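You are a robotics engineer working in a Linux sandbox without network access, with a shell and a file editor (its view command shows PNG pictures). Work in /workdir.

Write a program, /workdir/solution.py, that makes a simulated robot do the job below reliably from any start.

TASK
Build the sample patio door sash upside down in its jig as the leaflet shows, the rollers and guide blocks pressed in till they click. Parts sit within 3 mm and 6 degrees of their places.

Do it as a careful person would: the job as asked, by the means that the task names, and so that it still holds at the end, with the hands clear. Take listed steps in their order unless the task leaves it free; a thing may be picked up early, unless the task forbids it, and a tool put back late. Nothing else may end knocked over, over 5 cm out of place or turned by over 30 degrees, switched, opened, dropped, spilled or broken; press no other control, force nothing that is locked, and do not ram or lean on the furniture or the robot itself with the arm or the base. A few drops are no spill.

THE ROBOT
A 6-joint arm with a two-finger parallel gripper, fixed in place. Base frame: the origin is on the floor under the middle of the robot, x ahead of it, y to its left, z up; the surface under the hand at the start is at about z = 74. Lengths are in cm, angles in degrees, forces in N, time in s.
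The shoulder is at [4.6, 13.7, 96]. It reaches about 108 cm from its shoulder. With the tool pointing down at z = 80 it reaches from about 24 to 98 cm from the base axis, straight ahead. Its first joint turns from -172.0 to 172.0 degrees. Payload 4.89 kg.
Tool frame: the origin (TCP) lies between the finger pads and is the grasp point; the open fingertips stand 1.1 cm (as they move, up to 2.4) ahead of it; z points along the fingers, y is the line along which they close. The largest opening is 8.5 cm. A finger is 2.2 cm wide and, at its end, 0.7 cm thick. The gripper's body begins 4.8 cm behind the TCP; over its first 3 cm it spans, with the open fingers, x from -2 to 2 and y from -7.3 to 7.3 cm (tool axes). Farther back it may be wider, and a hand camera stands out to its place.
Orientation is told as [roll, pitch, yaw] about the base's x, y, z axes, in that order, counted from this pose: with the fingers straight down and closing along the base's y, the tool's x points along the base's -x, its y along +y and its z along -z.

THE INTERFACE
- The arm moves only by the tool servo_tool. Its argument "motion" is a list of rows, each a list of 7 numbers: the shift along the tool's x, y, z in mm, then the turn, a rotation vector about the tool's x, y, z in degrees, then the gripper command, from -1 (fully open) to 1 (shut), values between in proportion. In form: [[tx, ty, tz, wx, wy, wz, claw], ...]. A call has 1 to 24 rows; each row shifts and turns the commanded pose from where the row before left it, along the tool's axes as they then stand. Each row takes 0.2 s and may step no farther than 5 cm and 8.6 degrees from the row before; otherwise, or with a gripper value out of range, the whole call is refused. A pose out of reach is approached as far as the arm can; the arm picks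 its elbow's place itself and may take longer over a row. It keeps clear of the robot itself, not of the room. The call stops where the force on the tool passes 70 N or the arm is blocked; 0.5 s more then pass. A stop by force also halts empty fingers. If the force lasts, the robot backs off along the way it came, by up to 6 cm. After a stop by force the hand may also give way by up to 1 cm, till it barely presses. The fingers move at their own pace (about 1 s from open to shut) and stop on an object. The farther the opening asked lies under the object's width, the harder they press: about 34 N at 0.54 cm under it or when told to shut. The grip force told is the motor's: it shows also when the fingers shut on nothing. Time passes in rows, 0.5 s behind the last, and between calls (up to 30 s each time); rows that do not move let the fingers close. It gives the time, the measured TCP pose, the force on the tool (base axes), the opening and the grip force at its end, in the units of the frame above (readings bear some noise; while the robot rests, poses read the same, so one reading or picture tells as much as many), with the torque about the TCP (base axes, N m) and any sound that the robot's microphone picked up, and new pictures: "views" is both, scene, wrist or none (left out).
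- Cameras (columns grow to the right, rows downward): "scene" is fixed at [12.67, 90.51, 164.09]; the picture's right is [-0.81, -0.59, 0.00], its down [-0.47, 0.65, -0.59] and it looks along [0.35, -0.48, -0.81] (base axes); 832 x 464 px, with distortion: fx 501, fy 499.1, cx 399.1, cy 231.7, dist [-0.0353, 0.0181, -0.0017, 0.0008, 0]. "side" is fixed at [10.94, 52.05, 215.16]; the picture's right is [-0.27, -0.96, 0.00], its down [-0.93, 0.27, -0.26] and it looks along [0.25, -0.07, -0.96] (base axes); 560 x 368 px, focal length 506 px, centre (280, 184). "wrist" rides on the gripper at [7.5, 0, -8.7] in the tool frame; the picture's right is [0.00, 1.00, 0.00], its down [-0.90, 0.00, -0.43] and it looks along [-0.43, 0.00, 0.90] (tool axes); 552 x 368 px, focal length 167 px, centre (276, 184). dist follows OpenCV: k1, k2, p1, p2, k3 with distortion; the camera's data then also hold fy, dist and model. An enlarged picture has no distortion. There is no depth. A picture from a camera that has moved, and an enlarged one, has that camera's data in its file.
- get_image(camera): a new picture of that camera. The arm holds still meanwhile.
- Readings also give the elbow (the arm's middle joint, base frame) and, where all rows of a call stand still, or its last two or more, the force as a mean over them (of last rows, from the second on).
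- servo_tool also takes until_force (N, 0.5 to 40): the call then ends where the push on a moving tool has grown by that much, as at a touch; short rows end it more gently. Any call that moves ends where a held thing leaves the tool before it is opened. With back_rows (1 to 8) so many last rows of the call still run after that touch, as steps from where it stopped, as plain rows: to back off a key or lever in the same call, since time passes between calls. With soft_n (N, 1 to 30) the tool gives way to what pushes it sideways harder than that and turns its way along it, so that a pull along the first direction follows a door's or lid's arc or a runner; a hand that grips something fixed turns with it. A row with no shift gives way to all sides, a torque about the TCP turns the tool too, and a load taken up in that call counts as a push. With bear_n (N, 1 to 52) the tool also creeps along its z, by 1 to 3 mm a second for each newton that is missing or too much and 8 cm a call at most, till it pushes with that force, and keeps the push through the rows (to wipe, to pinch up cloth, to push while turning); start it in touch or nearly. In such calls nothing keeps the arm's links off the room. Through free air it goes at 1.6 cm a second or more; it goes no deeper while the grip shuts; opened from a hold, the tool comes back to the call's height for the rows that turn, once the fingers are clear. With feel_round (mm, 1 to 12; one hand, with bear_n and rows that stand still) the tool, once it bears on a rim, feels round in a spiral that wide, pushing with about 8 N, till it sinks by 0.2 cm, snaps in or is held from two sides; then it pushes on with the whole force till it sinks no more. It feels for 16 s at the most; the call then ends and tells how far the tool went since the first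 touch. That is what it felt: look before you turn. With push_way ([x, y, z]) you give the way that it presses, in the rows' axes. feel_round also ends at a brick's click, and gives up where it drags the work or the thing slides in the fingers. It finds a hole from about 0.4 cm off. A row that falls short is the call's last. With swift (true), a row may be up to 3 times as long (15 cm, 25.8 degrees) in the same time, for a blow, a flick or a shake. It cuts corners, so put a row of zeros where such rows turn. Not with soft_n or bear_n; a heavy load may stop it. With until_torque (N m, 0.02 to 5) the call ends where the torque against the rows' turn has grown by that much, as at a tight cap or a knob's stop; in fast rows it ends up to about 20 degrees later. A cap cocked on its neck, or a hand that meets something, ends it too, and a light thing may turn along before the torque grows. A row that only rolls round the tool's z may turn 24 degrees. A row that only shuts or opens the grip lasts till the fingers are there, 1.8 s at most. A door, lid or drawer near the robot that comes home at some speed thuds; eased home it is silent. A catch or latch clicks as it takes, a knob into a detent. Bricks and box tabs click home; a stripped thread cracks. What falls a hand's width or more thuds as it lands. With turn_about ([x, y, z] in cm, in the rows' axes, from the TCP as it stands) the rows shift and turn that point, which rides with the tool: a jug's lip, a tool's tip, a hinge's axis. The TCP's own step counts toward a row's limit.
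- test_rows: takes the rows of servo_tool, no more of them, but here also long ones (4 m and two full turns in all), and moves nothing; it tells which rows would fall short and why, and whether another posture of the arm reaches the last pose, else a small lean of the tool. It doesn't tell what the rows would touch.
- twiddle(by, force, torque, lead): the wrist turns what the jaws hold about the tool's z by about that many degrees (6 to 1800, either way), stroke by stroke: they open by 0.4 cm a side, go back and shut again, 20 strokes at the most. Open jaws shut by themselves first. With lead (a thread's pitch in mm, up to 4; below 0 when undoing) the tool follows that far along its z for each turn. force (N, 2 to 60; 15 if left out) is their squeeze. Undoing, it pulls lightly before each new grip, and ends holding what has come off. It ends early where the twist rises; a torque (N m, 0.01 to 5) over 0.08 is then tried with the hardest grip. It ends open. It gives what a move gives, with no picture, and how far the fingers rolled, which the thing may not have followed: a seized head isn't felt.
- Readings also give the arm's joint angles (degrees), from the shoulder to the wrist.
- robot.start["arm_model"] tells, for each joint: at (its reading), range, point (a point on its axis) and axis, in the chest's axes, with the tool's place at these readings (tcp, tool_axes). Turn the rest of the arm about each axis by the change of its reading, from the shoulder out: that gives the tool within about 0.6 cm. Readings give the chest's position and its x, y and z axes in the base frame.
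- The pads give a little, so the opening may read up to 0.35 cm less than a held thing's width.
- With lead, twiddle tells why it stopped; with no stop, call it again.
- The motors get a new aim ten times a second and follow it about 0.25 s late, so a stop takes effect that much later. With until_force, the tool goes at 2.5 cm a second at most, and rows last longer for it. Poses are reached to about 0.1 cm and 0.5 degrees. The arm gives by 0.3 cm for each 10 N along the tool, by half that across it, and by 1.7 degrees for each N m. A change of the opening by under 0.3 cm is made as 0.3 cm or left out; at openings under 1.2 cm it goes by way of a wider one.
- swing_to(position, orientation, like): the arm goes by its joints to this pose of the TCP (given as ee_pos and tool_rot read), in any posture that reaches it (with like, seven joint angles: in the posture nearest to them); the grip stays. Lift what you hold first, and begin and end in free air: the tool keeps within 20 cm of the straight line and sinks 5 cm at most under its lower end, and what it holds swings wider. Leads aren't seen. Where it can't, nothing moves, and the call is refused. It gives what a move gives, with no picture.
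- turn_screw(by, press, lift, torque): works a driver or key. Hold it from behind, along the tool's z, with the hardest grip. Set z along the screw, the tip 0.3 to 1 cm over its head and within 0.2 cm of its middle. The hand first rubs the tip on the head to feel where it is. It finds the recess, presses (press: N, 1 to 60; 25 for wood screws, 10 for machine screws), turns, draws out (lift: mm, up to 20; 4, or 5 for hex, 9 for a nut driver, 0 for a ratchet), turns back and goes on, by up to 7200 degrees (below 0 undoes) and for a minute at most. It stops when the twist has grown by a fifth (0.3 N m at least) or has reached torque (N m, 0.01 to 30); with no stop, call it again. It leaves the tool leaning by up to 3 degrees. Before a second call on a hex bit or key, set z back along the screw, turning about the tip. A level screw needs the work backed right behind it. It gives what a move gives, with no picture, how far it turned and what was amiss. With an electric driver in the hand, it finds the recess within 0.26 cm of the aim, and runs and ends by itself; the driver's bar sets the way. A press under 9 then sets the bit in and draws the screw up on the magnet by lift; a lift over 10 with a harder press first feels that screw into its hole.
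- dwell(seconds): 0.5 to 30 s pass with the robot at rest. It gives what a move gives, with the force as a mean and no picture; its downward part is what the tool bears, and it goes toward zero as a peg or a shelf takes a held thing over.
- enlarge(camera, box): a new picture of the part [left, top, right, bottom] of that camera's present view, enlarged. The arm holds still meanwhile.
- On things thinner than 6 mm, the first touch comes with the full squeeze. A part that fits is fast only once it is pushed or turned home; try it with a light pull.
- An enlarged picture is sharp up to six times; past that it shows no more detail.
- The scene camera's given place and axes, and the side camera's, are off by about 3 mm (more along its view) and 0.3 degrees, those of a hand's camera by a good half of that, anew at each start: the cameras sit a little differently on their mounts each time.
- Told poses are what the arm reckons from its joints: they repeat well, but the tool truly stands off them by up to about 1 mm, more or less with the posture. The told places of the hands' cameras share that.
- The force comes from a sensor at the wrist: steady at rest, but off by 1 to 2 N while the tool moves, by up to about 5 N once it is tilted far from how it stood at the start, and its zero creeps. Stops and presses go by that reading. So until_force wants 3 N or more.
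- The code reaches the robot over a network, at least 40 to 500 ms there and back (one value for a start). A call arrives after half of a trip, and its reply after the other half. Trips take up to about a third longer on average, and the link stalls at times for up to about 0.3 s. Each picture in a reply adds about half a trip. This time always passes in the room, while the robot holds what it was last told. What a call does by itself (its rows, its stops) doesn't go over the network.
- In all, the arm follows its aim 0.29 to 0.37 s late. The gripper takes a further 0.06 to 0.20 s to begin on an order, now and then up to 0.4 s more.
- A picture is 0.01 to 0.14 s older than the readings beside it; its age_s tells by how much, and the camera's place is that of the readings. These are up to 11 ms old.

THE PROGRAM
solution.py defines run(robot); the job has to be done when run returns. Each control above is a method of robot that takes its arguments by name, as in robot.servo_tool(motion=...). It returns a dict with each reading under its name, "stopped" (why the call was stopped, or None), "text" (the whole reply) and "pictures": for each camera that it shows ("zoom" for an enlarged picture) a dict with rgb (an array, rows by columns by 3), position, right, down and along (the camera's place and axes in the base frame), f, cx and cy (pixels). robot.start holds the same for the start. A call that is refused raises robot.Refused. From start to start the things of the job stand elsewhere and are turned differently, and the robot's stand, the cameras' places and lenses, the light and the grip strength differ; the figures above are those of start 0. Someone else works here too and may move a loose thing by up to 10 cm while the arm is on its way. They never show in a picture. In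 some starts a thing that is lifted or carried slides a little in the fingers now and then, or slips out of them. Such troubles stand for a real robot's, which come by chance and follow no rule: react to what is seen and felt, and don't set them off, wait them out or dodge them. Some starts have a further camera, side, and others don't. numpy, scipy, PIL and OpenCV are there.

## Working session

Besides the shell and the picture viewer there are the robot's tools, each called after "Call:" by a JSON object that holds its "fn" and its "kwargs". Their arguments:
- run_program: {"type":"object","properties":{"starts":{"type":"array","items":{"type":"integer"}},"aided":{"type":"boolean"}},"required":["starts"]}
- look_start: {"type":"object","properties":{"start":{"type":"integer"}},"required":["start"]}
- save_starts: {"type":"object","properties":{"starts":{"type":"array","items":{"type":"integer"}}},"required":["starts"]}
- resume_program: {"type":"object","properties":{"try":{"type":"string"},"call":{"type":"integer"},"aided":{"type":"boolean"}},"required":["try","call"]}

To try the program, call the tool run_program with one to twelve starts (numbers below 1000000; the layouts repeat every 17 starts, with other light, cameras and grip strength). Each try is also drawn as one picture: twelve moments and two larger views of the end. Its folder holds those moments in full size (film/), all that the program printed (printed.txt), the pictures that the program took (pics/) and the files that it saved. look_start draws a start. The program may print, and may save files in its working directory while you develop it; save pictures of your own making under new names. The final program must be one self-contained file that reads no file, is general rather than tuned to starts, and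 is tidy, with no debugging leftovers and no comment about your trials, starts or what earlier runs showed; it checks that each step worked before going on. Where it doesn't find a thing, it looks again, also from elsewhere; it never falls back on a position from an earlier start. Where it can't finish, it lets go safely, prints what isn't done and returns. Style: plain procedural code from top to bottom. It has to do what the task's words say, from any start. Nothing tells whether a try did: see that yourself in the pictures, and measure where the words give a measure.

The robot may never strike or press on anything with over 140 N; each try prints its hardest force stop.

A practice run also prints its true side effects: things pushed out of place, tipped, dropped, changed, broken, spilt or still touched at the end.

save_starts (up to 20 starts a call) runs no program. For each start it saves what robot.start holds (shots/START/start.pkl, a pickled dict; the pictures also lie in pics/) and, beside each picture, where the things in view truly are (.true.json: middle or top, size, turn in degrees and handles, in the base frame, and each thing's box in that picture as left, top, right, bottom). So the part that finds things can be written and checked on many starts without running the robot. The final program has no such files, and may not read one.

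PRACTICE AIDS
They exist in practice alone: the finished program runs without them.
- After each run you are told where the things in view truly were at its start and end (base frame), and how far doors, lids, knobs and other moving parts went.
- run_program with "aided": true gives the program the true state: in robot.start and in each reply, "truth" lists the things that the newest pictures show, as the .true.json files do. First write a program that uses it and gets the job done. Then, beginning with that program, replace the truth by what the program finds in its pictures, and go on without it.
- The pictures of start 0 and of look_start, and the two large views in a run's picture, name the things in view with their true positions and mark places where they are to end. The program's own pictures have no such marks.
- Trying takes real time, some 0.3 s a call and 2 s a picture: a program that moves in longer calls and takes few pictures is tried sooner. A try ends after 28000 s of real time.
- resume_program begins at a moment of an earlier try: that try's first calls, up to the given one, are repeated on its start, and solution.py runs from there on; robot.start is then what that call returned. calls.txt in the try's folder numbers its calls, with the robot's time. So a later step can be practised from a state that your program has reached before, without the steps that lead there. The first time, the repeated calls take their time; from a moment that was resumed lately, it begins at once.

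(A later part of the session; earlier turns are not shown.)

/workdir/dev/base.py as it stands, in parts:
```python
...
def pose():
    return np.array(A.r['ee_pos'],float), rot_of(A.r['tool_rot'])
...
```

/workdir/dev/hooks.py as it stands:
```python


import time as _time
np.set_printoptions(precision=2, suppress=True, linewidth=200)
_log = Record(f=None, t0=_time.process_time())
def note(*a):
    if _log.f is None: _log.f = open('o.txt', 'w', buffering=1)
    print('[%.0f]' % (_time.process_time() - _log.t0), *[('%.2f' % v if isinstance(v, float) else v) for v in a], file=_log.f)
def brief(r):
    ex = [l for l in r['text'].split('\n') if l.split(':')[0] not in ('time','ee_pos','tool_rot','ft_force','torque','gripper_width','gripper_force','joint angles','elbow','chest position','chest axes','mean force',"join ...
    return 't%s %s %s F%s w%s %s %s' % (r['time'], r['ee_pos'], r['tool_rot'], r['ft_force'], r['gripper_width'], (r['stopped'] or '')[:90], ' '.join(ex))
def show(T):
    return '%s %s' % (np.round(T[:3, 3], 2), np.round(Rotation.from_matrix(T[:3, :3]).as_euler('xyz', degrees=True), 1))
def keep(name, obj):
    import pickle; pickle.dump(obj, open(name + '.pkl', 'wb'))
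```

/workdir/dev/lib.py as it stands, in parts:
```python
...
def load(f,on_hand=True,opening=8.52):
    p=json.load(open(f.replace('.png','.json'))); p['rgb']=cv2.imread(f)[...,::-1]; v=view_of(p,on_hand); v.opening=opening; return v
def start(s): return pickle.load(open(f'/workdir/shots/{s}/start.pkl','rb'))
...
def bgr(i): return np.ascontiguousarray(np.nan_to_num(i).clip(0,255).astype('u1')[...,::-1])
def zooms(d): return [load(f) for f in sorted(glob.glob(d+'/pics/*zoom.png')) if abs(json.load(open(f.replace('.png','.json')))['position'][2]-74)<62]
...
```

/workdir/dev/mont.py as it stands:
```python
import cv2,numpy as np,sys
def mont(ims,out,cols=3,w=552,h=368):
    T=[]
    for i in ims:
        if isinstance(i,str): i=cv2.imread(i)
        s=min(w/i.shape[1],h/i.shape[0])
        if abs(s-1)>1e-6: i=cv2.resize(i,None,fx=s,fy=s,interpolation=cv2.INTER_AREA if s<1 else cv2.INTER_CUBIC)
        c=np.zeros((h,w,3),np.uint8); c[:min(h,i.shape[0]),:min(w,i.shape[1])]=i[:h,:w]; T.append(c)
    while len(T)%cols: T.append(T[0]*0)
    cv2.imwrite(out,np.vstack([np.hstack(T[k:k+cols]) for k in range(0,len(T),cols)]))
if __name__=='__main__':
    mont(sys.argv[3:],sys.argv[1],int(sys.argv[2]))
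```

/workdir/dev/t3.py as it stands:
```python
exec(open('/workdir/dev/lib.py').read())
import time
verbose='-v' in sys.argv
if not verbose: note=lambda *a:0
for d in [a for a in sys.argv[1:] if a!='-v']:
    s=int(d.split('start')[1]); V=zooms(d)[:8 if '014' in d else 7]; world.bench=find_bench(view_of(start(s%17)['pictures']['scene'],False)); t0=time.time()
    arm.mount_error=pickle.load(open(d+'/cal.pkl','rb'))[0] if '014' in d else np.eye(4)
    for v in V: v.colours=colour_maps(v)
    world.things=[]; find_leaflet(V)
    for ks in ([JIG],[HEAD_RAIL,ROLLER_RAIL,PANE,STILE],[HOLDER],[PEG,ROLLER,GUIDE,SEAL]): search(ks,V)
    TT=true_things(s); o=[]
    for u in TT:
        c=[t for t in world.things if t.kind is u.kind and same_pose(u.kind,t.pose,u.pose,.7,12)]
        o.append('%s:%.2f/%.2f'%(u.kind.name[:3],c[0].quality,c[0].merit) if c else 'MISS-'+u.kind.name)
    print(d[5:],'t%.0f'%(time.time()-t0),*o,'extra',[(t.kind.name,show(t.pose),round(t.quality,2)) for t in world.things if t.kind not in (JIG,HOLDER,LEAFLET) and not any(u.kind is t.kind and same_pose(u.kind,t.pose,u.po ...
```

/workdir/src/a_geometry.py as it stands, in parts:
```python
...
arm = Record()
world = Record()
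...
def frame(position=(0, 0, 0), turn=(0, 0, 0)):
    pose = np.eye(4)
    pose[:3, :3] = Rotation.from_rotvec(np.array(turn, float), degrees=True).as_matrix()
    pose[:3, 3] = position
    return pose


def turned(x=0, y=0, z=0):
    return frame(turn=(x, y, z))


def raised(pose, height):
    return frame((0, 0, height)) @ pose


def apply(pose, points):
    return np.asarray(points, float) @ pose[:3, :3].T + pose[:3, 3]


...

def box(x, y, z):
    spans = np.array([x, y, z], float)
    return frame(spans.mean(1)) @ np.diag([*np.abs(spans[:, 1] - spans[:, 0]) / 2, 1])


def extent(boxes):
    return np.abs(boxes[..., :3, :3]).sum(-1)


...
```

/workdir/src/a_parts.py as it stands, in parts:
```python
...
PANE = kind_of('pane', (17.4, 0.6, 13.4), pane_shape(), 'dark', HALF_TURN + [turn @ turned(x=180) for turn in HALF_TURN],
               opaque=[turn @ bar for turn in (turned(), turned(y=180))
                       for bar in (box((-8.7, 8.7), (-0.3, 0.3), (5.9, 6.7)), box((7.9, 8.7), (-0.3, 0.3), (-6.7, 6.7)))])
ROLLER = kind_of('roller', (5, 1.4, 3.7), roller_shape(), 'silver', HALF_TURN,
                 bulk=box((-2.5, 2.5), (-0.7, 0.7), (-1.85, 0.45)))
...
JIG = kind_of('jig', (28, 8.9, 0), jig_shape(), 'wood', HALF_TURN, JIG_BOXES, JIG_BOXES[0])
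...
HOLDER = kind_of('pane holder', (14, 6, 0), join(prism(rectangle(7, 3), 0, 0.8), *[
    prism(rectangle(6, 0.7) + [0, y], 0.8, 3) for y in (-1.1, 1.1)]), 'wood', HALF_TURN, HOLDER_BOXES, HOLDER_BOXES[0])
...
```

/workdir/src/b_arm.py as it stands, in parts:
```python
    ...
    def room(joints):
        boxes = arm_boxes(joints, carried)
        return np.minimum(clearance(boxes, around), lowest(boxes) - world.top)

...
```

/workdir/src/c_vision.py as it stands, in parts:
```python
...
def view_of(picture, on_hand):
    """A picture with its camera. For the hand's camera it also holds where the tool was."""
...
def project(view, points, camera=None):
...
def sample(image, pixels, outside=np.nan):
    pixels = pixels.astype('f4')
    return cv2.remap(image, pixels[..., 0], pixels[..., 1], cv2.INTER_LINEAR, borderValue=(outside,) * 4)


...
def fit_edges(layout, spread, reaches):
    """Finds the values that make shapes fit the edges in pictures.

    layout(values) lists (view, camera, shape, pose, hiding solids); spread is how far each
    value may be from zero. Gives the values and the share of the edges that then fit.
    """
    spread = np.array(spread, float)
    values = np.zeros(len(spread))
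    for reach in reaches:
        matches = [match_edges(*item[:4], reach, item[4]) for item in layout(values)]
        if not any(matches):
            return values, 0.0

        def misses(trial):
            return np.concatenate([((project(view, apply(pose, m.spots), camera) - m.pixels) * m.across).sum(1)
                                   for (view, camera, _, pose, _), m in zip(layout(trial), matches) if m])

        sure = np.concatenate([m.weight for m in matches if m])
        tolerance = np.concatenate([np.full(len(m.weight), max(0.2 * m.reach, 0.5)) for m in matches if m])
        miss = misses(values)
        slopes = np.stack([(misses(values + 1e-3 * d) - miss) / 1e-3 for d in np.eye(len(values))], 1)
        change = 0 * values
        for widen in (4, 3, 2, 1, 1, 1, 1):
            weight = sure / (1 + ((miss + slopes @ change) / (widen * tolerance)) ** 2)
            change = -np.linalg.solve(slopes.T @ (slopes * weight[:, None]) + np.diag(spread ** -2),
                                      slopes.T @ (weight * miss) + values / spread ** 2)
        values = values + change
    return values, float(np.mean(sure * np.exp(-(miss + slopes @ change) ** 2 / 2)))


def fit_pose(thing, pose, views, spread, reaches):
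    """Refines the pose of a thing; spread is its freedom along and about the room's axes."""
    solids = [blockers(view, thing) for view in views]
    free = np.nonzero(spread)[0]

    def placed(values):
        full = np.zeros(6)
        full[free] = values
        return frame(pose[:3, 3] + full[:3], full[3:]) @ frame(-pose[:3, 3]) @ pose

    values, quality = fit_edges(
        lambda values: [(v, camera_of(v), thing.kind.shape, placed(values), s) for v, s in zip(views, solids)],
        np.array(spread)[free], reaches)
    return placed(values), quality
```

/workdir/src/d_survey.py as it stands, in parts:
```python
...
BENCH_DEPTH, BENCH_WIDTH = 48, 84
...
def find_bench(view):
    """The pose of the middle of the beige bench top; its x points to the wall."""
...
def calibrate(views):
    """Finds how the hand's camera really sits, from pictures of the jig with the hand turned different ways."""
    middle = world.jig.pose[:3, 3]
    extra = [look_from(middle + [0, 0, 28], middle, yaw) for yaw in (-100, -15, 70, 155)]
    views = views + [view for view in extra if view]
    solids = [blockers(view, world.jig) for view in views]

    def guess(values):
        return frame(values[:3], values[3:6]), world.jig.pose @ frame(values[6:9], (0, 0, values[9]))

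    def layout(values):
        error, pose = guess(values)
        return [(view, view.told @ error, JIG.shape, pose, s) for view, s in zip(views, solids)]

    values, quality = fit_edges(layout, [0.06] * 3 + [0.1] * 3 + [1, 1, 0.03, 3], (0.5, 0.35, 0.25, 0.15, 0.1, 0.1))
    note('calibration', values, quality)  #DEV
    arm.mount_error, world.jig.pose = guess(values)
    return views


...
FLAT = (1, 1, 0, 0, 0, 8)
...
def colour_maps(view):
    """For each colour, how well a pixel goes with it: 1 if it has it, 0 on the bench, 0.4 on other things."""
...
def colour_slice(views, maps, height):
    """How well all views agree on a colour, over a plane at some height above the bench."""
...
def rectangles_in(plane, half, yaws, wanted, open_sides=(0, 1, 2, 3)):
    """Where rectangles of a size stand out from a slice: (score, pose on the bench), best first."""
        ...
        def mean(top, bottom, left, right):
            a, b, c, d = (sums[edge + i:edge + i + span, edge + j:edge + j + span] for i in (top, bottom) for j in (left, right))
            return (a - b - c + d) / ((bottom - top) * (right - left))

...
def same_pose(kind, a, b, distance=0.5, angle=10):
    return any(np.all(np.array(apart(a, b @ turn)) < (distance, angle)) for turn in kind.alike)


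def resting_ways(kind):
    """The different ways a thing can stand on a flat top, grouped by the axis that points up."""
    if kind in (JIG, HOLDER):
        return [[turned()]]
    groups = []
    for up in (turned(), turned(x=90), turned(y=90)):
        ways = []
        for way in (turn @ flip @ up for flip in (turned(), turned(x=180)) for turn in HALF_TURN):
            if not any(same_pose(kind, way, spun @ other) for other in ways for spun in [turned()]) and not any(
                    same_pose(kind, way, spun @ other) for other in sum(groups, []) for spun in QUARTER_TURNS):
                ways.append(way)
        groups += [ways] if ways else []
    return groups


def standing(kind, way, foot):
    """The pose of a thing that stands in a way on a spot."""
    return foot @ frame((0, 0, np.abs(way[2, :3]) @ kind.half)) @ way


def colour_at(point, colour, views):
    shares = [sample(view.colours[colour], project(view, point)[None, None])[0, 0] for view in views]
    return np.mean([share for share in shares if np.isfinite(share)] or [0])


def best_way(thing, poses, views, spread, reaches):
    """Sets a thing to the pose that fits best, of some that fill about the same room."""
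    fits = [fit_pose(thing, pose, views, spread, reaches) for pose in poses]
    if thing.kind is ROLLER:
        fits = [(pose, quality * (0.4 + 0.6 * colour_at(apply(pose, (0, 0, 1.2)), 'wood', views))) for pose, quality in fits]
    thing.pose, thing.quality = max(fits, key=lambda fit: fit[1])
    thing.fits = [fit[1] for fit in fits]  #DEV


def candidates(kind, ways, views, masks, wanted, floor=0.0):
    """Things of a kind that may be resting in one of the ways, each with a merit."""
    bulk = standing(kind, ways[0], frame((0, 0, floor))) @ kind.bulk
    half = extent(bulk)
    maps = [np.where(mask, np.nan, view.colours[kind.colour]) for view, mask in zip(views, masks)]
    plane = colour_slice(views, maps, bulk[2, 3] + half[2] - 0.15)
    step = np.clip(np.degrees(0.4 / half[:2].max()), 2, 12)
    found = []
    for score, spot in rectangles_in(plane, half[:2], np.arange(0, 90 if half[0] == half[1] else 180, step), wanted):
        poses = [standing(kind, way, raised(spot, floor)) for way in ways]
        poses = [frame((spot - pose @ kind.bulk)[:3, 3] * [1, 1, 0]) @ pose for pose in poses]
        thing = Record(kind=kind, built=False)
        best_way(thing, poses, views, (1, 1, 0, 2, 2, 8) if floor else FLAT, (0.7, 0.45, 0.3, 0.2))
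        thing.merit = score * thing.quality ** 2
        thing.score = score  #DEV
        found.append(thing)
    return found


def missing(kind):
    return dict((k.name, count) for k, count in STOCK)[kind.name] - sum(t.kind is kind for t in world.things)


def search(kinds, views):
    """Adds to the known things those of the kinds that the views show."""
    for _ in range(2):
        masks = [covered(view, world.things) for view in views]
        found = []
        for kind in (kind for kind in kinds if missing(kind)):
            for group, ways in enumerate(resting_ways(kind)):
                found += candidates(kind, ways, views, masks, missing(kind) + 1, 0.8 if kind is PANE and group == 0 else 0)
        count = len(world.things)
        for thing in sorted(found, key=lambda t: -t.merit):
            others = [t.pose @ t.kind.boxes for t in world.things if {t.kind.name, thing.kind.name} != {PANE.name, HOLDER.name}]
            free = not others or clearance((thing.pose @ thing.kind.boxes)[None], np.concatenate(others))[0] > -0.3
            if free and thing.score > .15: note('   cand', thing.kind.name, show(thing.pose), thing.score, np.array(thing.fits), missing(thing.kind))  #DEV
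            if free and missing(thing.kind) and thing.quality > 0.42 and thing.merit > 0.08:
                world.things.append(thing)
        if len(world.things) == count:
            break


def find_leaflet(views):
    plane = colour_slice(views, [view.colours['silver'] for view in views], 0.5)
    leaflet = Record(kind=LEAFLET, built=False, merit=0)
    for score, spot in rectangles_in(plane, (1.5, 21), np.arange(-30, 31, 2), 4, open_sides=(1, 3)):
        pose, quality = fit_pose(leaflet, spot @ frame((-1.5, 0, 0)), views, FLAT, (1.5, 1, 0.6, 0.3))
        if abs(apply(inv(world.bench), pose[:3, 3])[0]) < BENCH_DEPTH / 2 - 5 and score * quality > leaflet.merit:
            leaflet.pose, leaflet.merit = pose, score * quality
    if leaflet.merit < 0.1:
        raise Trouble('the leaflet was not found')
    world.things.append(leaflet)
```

```bash
cd /workdir; python3 - <<'E'
p='src/c_vision.py'; s=open(p).read()
s=s.replace('''    value may be from zero. Gives the values and the share of the edges that then fit.
''','''    value may be from zero. Gives the values, and for each spot on the edges how well it then fits.
''')
s=s.replace("return values, 0.0","return values, np.zeros(1)")
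s=s.replace("return values, float(np.mean(sure * np.exp(-(miss + slopes @ change) ** 2 / 2)))","return values, sure * np.exp(-(miss + slopes @ change) ** 2 / 2)")
s=s.replace("values, quality = fit_edges(\n","values, fits = fit_edges(\n").replace("    return placed(values), quality\n","    return Record(pose=placed(values), quality=fits.mean(), evidence=(fits - 0.3).sum())\n")
open(p,'w').write(s)
p='src/d_survey.py'; s=open(p).read()
a=s.index('    fits = [fit_pose(thing, pose, views, spread, reaches)'); b=s.index('def candidates')
s=s[:a]+'''    def worth(fit):
        wheel = colour_at(apply(fit.pose, (0, 0, 1.2)), 'wood', views) if thing.kind is ROLLER else 1
        return fit.evidence - abs(fit.evidence) * 0.7 * (1 - wheel)

    rough = sorted((fit_pose(thing, pose, views, spread, reaches[:2]) for pose in poses), key=worth)
    fits = [fit_pose(thing, fit.pose, views, spread, reaches[1:]) for fit in rough[-3:]]
    best = max(fits, key=worth)
    thing.pose, thing.quality = best.pose, best.quality
    thing.fits = [worth(fit) for fit in fits]  #DEV


'''+s[b:]
s=s.replace('''        poses = [standing(kind, way, raised(spot, floor)) for way in ways]
''','''        poses = [standing(kind, way, raised(spot, floor) @ turned(z=yaw)) for way in ways for yaw in yaws]
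''')
s=s.replace('''    step = np.clip(np.degrees(0.4 / half[:2].max()), 2, 12)
    found = []
    for score, spot in rectangles_in(plane, half[:2], np.arange(0, 90 if half[0] == half[1] else 180, step), wanted):
''','''    period = 90 if half[0] == half[1] else 180
    yaws = range(0, period, 30) if half[:2].max() < 1.3 * half[:2].min() < 3 else [0]
    step = np.clip(np.degrees(0.4 / half[:2].max()), 2, 12)
    found = []
    for score, spot in rectangles_in(plane, half[:2], np.arange(0, period, step), wanted):
''')
s=s.replace('''        pose, quality = fit_pose(leaflet, spot @ frame((-1.5, 0, 0)), views, FLAT, (1.5, 1, 0.6, 0.3))
        if abs(apply(inv(world.bench), pose[:3, 3])[0]) < BENCH_DEPTH / 2 - 5 and score * quality > leaflet.merit:
            leaflet.pose, leaflet.merit = pose, score * quality
''','''        fit = fit_pose(leaflet, spot @ frame((-1.5, 0, 0)), views, FLAT, (1.5, 1, 0.6, 0.3))
        if abs(apply(inv(world.bench), fit.pose[:3, 3])[0]) < BENCH_DEPTH / 2 - 5 and score * fit.quality > leaflet.merit:
            leaflet.pose, leaflet.merit = fit.pose, score * fit.quality
''')
s=s.replace("values, quality = fit_edges(layout","values, fits = fit_edges(layout").replace("note('calibration', values, quality)","note('calibration', values, float(fits.mean()))")
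open(p,'w').write(s)
E
sed -i 's/^import time as _time/import time as _time, warnings; warnings.filterwarnings("ignore", "Gimbal")/' dev/hooks.py
python3 dev/t3.py runs/014_start{11,13,3} & python3 dev/t3.py runs/014_start{17,9,32}; wait
```

```text
014_start11 t14 hea:0.85/0.50 cor:0.74/0.43 cor:0.80/0.52 cor:0.84/0.55 cor:0.79/0.47 sti:0.86/0.43 sti:0.84/0.34 pan:0.66/0.29 rol:0.89/0.55 dus:0.76/0.45 rol:0.74/0.39 gui:0.81/0.54 rol:0.86/0.60 gui:0.82/0.52 extra [] [np.float64(0.82)]
014_start13 t14 hea:0.80/0.41 cor:0.75/0.50 cor:0.75/0.49 cor:0.72/0.42 cor:0.71/0.44 sti:0.78/0.38 sti:0.76/0.33 pan:0.66/0.16 rol:0.79/0.41 dus:0.63/0.32 rol:0.71/0.36 gui:0.78/0.48 rol:0.75/0.40 gui:0.79/0.50 extra [] [np.float64(0.77)]
014_start3 t15 hea:0.84/0.49 cor:0.82/0.57 cor:0.79/0.55 cor:0.74/0.39 cor:0.85/0.49 sti:0.82/0.45 sti:0.86/0.48 pan:0.70/0.22 rol:0.87/0.51 dus:0.80/0.49 rol:0.81/0.49 gui:0.83/0.54 rol:0.82/0.49 gui:0.78/0.50 extra [] []
014_start17 t15 hea:0.77/0.40 cor:0.70/0.41 cor:0.66/0.38 cor:0.68/0.38 cor:0.63/0.31 sti:0.80/0.44 sti:0.69/0.31 pan:0.69/0.34 rol:0.77/0.39 dus:0.64/0.26 rol:0.69/0.35 gui:0.75/0.45 rol:0.60/0.24 gui:0.76/0.45 extra [] [np.float64(0.76)]
014_start9 t15 hea:0.77/0.39 cor:0.67/0.38 cor:0.75/0.46 cor:0.71/0.42 cor:0.70/0.42 sti:0.78/0.40 sti:0.80/0.40 pan:0.63/0.21 MISS-roller rail dus:0.68/0.33 rol:0.75/0.41 gui:0.75/0.45 rol:0.68/0.33 gui:0.77/0.47 extra [('roller rail', '[53.62 40.17 76.2 ] [180.    0.   91.7]', np.float64(0.54))] [np.float64(0.78)]
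014_start32 t16 hea:0.82/0.47 cor:0.76/0.49 cor:0.75/0.47 cor:0.76/0.41 cor:0.76/0.49 sti:0.71/0.17 sti:0.82/0.36 pan:0.64/0.16 rol:0.83/0.44 dus:0.66/0.37 rol:0.68/0.33 gui:0.75/0.45 rol:0.75/0.40 gui:0.74/0.45 extra [] [np.float64(0.61)]
```

```bash
cd /workdir; python3 dev/t3.py -v runs/014_start9 | grep rail & python3 dev/t3.py -v runs/014_start3 | grep -E 'pane'; wait;  cat > dev/t4.py <<'E'
exec(open('/workdir/dev/lib.py').read())
ims=[]
for s in (3,9):
    V=zooms(f'runs/014_start{s}')[:8]; world.bench=find_bench(view_of(start(s%17)['pictures']['scene'],False))
    arm.mount_error=pickle.load(open(f'runs/014_start{s}/cal.pkl','rb'))[0]
    maps=[colour_maps(v) for v in V]
    g=lambda a:bgr(np.dstack([a]*3)*255)
    ims+=[bgr(V[5].image),g(colour_slice(V,[m['wood' if s==3 else 'dark'] for m in maps],.65 if s==3 else 4.25))]
mont(ims,'pics/m1.png',2,600,330)
E
python3 dev/t4.py
```

```text
   cand head rail [48.38 43.71 75.6 ] [ 0.   0.  89.8] 0.66 [330.09 531.59] 1
   cand roller rail [53.62 40.17 76.2 ] [180.    0.   91.7] 0.56 [271.55 134.87] 1
   cand head rail [73.3 86.3 85.5] [-55.4  90.    0. ] 0.39 [-41.37 -38.32 -49.  ] 0
   cand roller rail [54.57 10.13 85.5 ] [-1. 90.  0.] 0.33 [-108.27 -106.44] 0
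014_start9 t15 hea:0.77/0.39 cor:0.67/0.38 cor:0.75/0.46 cor:0.71/0.42 cor:0.70/0.42 sti:0.78/0.40 sti:0.80/0.40 pan:0.63/0.21 MISS-roller rail dus:0.68/0.33 rol:0.75/0.41 gui:0.75/0.45 rol:0.68/0.33 gui:0.77/0.47 extra [('roller rail', '[53.62 40.17 76.2 ] [180.    0.   91.7]', np.float64(0.54))] [np.float64(0.78)]
   cand pane [78.62 62.34 81.5 ] [-2.1 -0.2 91.4] 0.45 [321.03] 1
   cand pane [54.33 60.45 82.7 ] [-116.4   90.     0. ] 0.39 [15.71] 0
   cand pane [63.88 29.66 81.5 ] [-0.3  2.1 96.1] 0.45 [-82.69] 0
   cand pane holder [78.14 62.27 74.  ] [ 0.   0.  92.1] 0.40 [87.11] 1
   cand pane holder [ 91.81 -13.55  74.  ] [ 0.   0.  22.9] 0.34 [-6.1] 1
bench 1.14 [76. 33. 74.] [0. 0. 0.]
bench 1.09 [66. 37. 74.] [0. 0. 0.]
```

View /workdir/pics/m1.png

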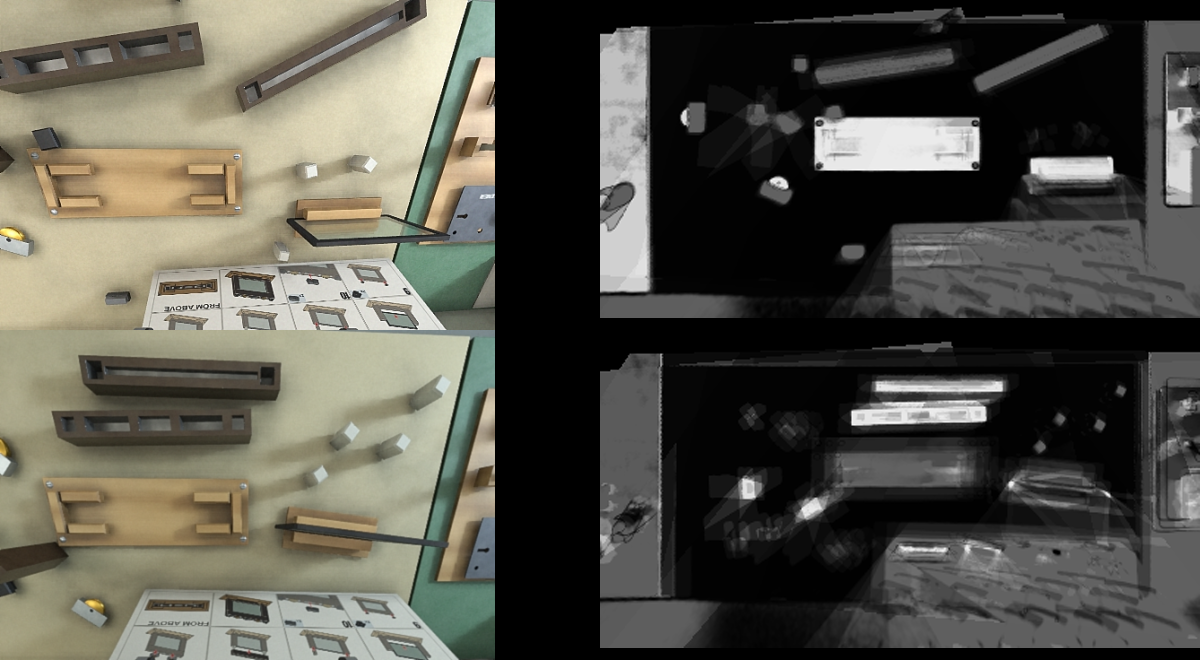

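```bash
cd /workdir; python3 - <<'E'
p='src/d_survey.py'; s=open(p).read()
a=s.index('def resting_ways'); b=s.index('def missing')
s=s[:a]+'''def resting_ways(kind):
    """Turns that bring each axis of a thing up, leaving out those that make no difference."""
    if kind in (JIG, HOLDER):
        return [turned()]
    return [turned(), turned(x=90), turned(y=90)][:2 if kind.half[0] == kind.half[1] else 3]


def standing(kind, way, foot):
    """The pose of a thing that stands in a way on a spot."""
    return foot @ frame((0, 0, np.abs(way[2, :3]) @ kind.half)) @ way


def flips(kind, pose):
    """The different poses in which a thing takes up the same room."""
    middle = frame(kind.bulk[:3, 3])
    poses = [pose]
    for turn in [] if kind in (JIG, HOLDER) else [turned(x=180), turned(y=180), turned(z=180)]:
        other = pose @ middle @ turn @ inv(middle)
        if abs(other[2, 3] - pose[2, 3]) < 0.5 and not any(same_pose(kind, other, p) for p in poses):
            poses.append(other)
    return poses


def colour_at(point, colour, views):
    shares = [sample(view.colours[colour], project(view, point)[None, None])[0, 0] for view in views]
    return np.mean([share for share in shares if np.isfinite(share)] or [0])


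def best_fit(thing, poses, views, spread, reaches):
    """The best fit of a thing from several first guesses, whichever way round it is."""
    def worth(fit):
        wheel = colour_at(apply(fit.pose, (0, 0, 1.2)), 'wood', views) if thing.kind is ROLLER else 1
        return fit.evidence - abs(fit.evidence) * 0.7 * (1 - wheel)

    rough = max((fit_pose(thing, pose, views, spread, reaches[:-1]) for pose in poses), key=lambda fit: fit.evidence)
    return max((fit_pose(thing, pose, views, spread, reaches[1:]) for pose in flips(thing.kind, rough.pose)), key=worth)


def candidates(kind, way, views, masks, wanted):
    """Things of a kind that may be resting in a way, each with a merit."""
    in_holder = kind is PANE and way[2, 2] > 0.5
    floor = frame((0, 0, 0.8 if in_holder else 0))
    bulk = standing(kind, way, floor) @ kind.bulk
    half = extent(bulk)
    maps = [np.where(mask, np.nan, view.colours[kind.colour]) for view, mask in zip(views, masks)]
    plane = colour_slice(views, maps, bulk[2, 3] + half[2] - 0.15)
    period = 90 if half[0] == half[1] else 180
    spots = rectangles_in(plane, half[:2], np.arange(0, period, np.clip(np.degrees(0.4 / half[:2].max()), 2, 12)), wanted)
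    if kind is HOLDER:
        spots += [(0.6, level(t.pose, world.top)) for t in world.things if t.kind is PANE and not t.built]
    if half[:2].max() < 1.3 * half[:2].min() < 3:
        nudges = [turned(z=yaw) for yaw in range(0, period, 30)]
    else:
        nudges = [frame(np.eye(3)[half[:2].argmin()] * shift) for shift in (0, -0.45, 0.45)]
    found = []
    for score, spot in spots:
        thing = Record(kind=kind, built=False)
        poses = [standing(kind, way, spot @ floor @ nudge @ frame(bulk[:3, 3] * [-1, -1, 0])) for nudge in nudges]
        fit = best_fit(thing, poses, views, (1, 1, 0, 2, 2, 8) if in_holder else FLAT, (0.6, 0.35, 0.2))
        thing.pose, thing.quality, thing.merit = fit.pose, fit.quality, score * fit.quality ** 2
        found.append(thing)
    return found


'''+s[b:]
s=s.replace('''        found = []
        for kind in (kind for kind in kinds if missing(kind)):
            for group, ways in enumerate(resting_ways(kind)):
                found += candidates(kind, ways, views, masks, missing(kind) + 1, 0.8 if kind is PANE and group == 0 else 0)
''','''        found = [thing for kind in kinds if missing(kind) for way in resting_ways(kind)
                 for thing in candidates(kind, way, views, masks, missing(kind) + 1)]
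''')
s=s.replace("if free and thing.score > .15: note('   cand', thing.kind.name, show(thing.pose), thing.score, np.array(thing.fits), missing(thing.kind))","if free and thing.merit > .04: note('   cand', thing.kind.name, show(thing.pose), float(thing.quality), float(thing.merit), missing(thing.kind))")
open(p,'w').write(s)
p='src/a_geometry.py'; s=open(p).read()
s=s.replace('''def box(x, y, z):''','''def level(pose, height):
    """A pose stood upright at a height, with the heading of its x."""
    return frame((*pose[:2, 3], height), (0, 0, np.degrees(np.arctan2(pose[1, 0], pose[0, 0]))))


def box(x, y, z):''')
open(p,'w').write(s)
E
sed -i 's/\[round(t.quality,2) for/[float(round(t.quality,2)) for/' dev/t3.py
python3 dev/t3.py runs/014_start{11,13,3} runs/013_start{1,2,5} & python3 dev/t3.py runs/014_start{17,9,32} runs/013_start{6,12}; wait
```

```text
014_start17 t13 hea:0.77/0.40 cor:0.70/0.41 cor:0.66/0.38 cor:0.68/0.38 cor:0.63/0.31 sti:0.80/0.44 sti:0.69/0.31 pan:0.68/0.33 rol:0.77/0.39 dus:0.64/0.26 rol:0.69/0.35 gui:0.75/0.45 rol:0.60/0.24 gui:0.76/0.45 extra [] [0.76]
014_start9 t14 hea:0.77/0.39 cor:0.67/0.38 cor:0.75/0.46 cor:0.71/0.42 cor:0.70/0.42 sti:0.78/0.40 sti:0.80/0.40 pan:0.57/0.16 rol:0.82/0.37 dus:0.68/0.34 rol:0.74/0.41 gui:0.75/0.45 rol:0.68/0.33 gui:0.77/0.47 extra [] [0.63]
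014_start32 t14 hea:0.82/0.47 cor:0.75/0.49 cor:0.75/0.47 cor:0.75/0.40 cor:0.76/0.49 sti:0.71/0.17 sti:0.82/0.35 pan:0.69/0.19 rol:0.83/0.44 dus:0.67/0.37 rol:0.66/0.32 gui:0.75/0.45 rol:0.75/0.40 gui:0.74/0.45 extra [] [0.79]
013_start6 t12 hea:0.78/0.28 cor:0.77/0.46 cor:0.84/0.51 cor:0.77/0.51 cor:0.80/0.43 sti:0.89/0.39 sti:0.83/0.37 pan:0.73/0.32 rol:0.77/0.31 dus:0.68/0.36 rol:0.71/0.37 gui:0.81/0.53 rol:0.74/0.39 gui:0.77/0.50 extra [] [0.83]
013_start12 t11 hea:0.72/0.31 cor:0.61/0.29 cor:0.72/0.37 cor:0.57/0.27 cor:0.69/0.38 sti:0.73/0.33 sti:0.75/0.37 pan:0.67/0.28 rol:0.65/0.27 MISS-dust seal rol:0.59/0.24 gui:0.71/0.36 rol:0.60/0.17 gui:0.71/0.36 extra [('dust seal', '[81.22  5.92 75.2 ] [180.    0.  134.2]', np.float64(0.64))] [0.67]
014_start11 t13 hea:0.85/0.50 cor:0.74/0.43 cor:0.80/0.52 cor:0.84/0.55 cor:0.79/0.47 sti:0.86/0.43 sti:0.84/0.34 pan:0.65/0.28 rol:0.89/0.55 dus:0.76/0.45 rol:0.72/0.37 gui:0.81/0.55 rol:0.86/0.60 gui:0.82/0.53 extra [] [0.82]
014_start13 t13 hea:0.80/0.41 cor:0.75/0.49 cor:0.75/0.49 cor:0.72/0.42 cor:0.71/0.44 sti:0.78/0.38 sti:0.76/0.33 pan:0.66/0.16 rol:0.79/0.41 dus:0.63/0.32 rol:0.71/0.36 gui:0.79/0.48 rol:0.74/0.40 gui:0.79/0.50 extra [] [0.77]
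014_start3 t14 hea:0.84/0.49 cor:0.82/0.57 cor:0.80/0.56 cor:0.73/0.39 cor:0.85/0.49 sti:0.82/0.45 sti:0.86/0.48 pan:0.73/0.24 rol:0.87/0.51 dus:0.80/0.49 rol:0.81/0.49 gui:0.83/0.54 rol:0.82/0.49 gui:0.78/0.50 extra [] [0.85]
013_start1 t11 hea:0.80/0.33 cor:0.78/0.44 cor:0.70/0.40 cor:0.83/0.47 cor:0.70/0.39 sti:0.79/0.34 sti:0.85/0.49 pan:0.68/0.27 rol:0.85/0.39 dus:0.72/0.40 rol:0.65/0.27 gui:0.78/0.49 rol:0.72/0.38 gui:0.82/0.54 extra [] [0.74]
013_start2 t11 hea:0.70/0.29 cor:0.49/0.15 cor:0.58/0.25 cor:0.58/0.28 cor:0.52/0.17 sti:0.66/0.23 sti:0.61/0.21 pan:0.66/0.21 rol:0.61/0.23 dus:0.56/0.22 rol:0.63/0.30 gui:0.60/0.26 rol:0.52/0.19 gui:0.62/0.28 extra [] [0.6]
013_start5 t13 hea:0.66/0.28 cor:0.61/0.27 cor:0.54/0.24 cor:0.59/0.24 cor:0.61/0.31 sti:0.73/0.35 sti:0.68/0.29 MISS-pane rol:0.70/0.27 dus:0.60/0.30 rol:0.57/0.21 gui:0.72/0.35 rol:0.63/0.24 gui:0.70/0.36 extra [] [0.52]
```

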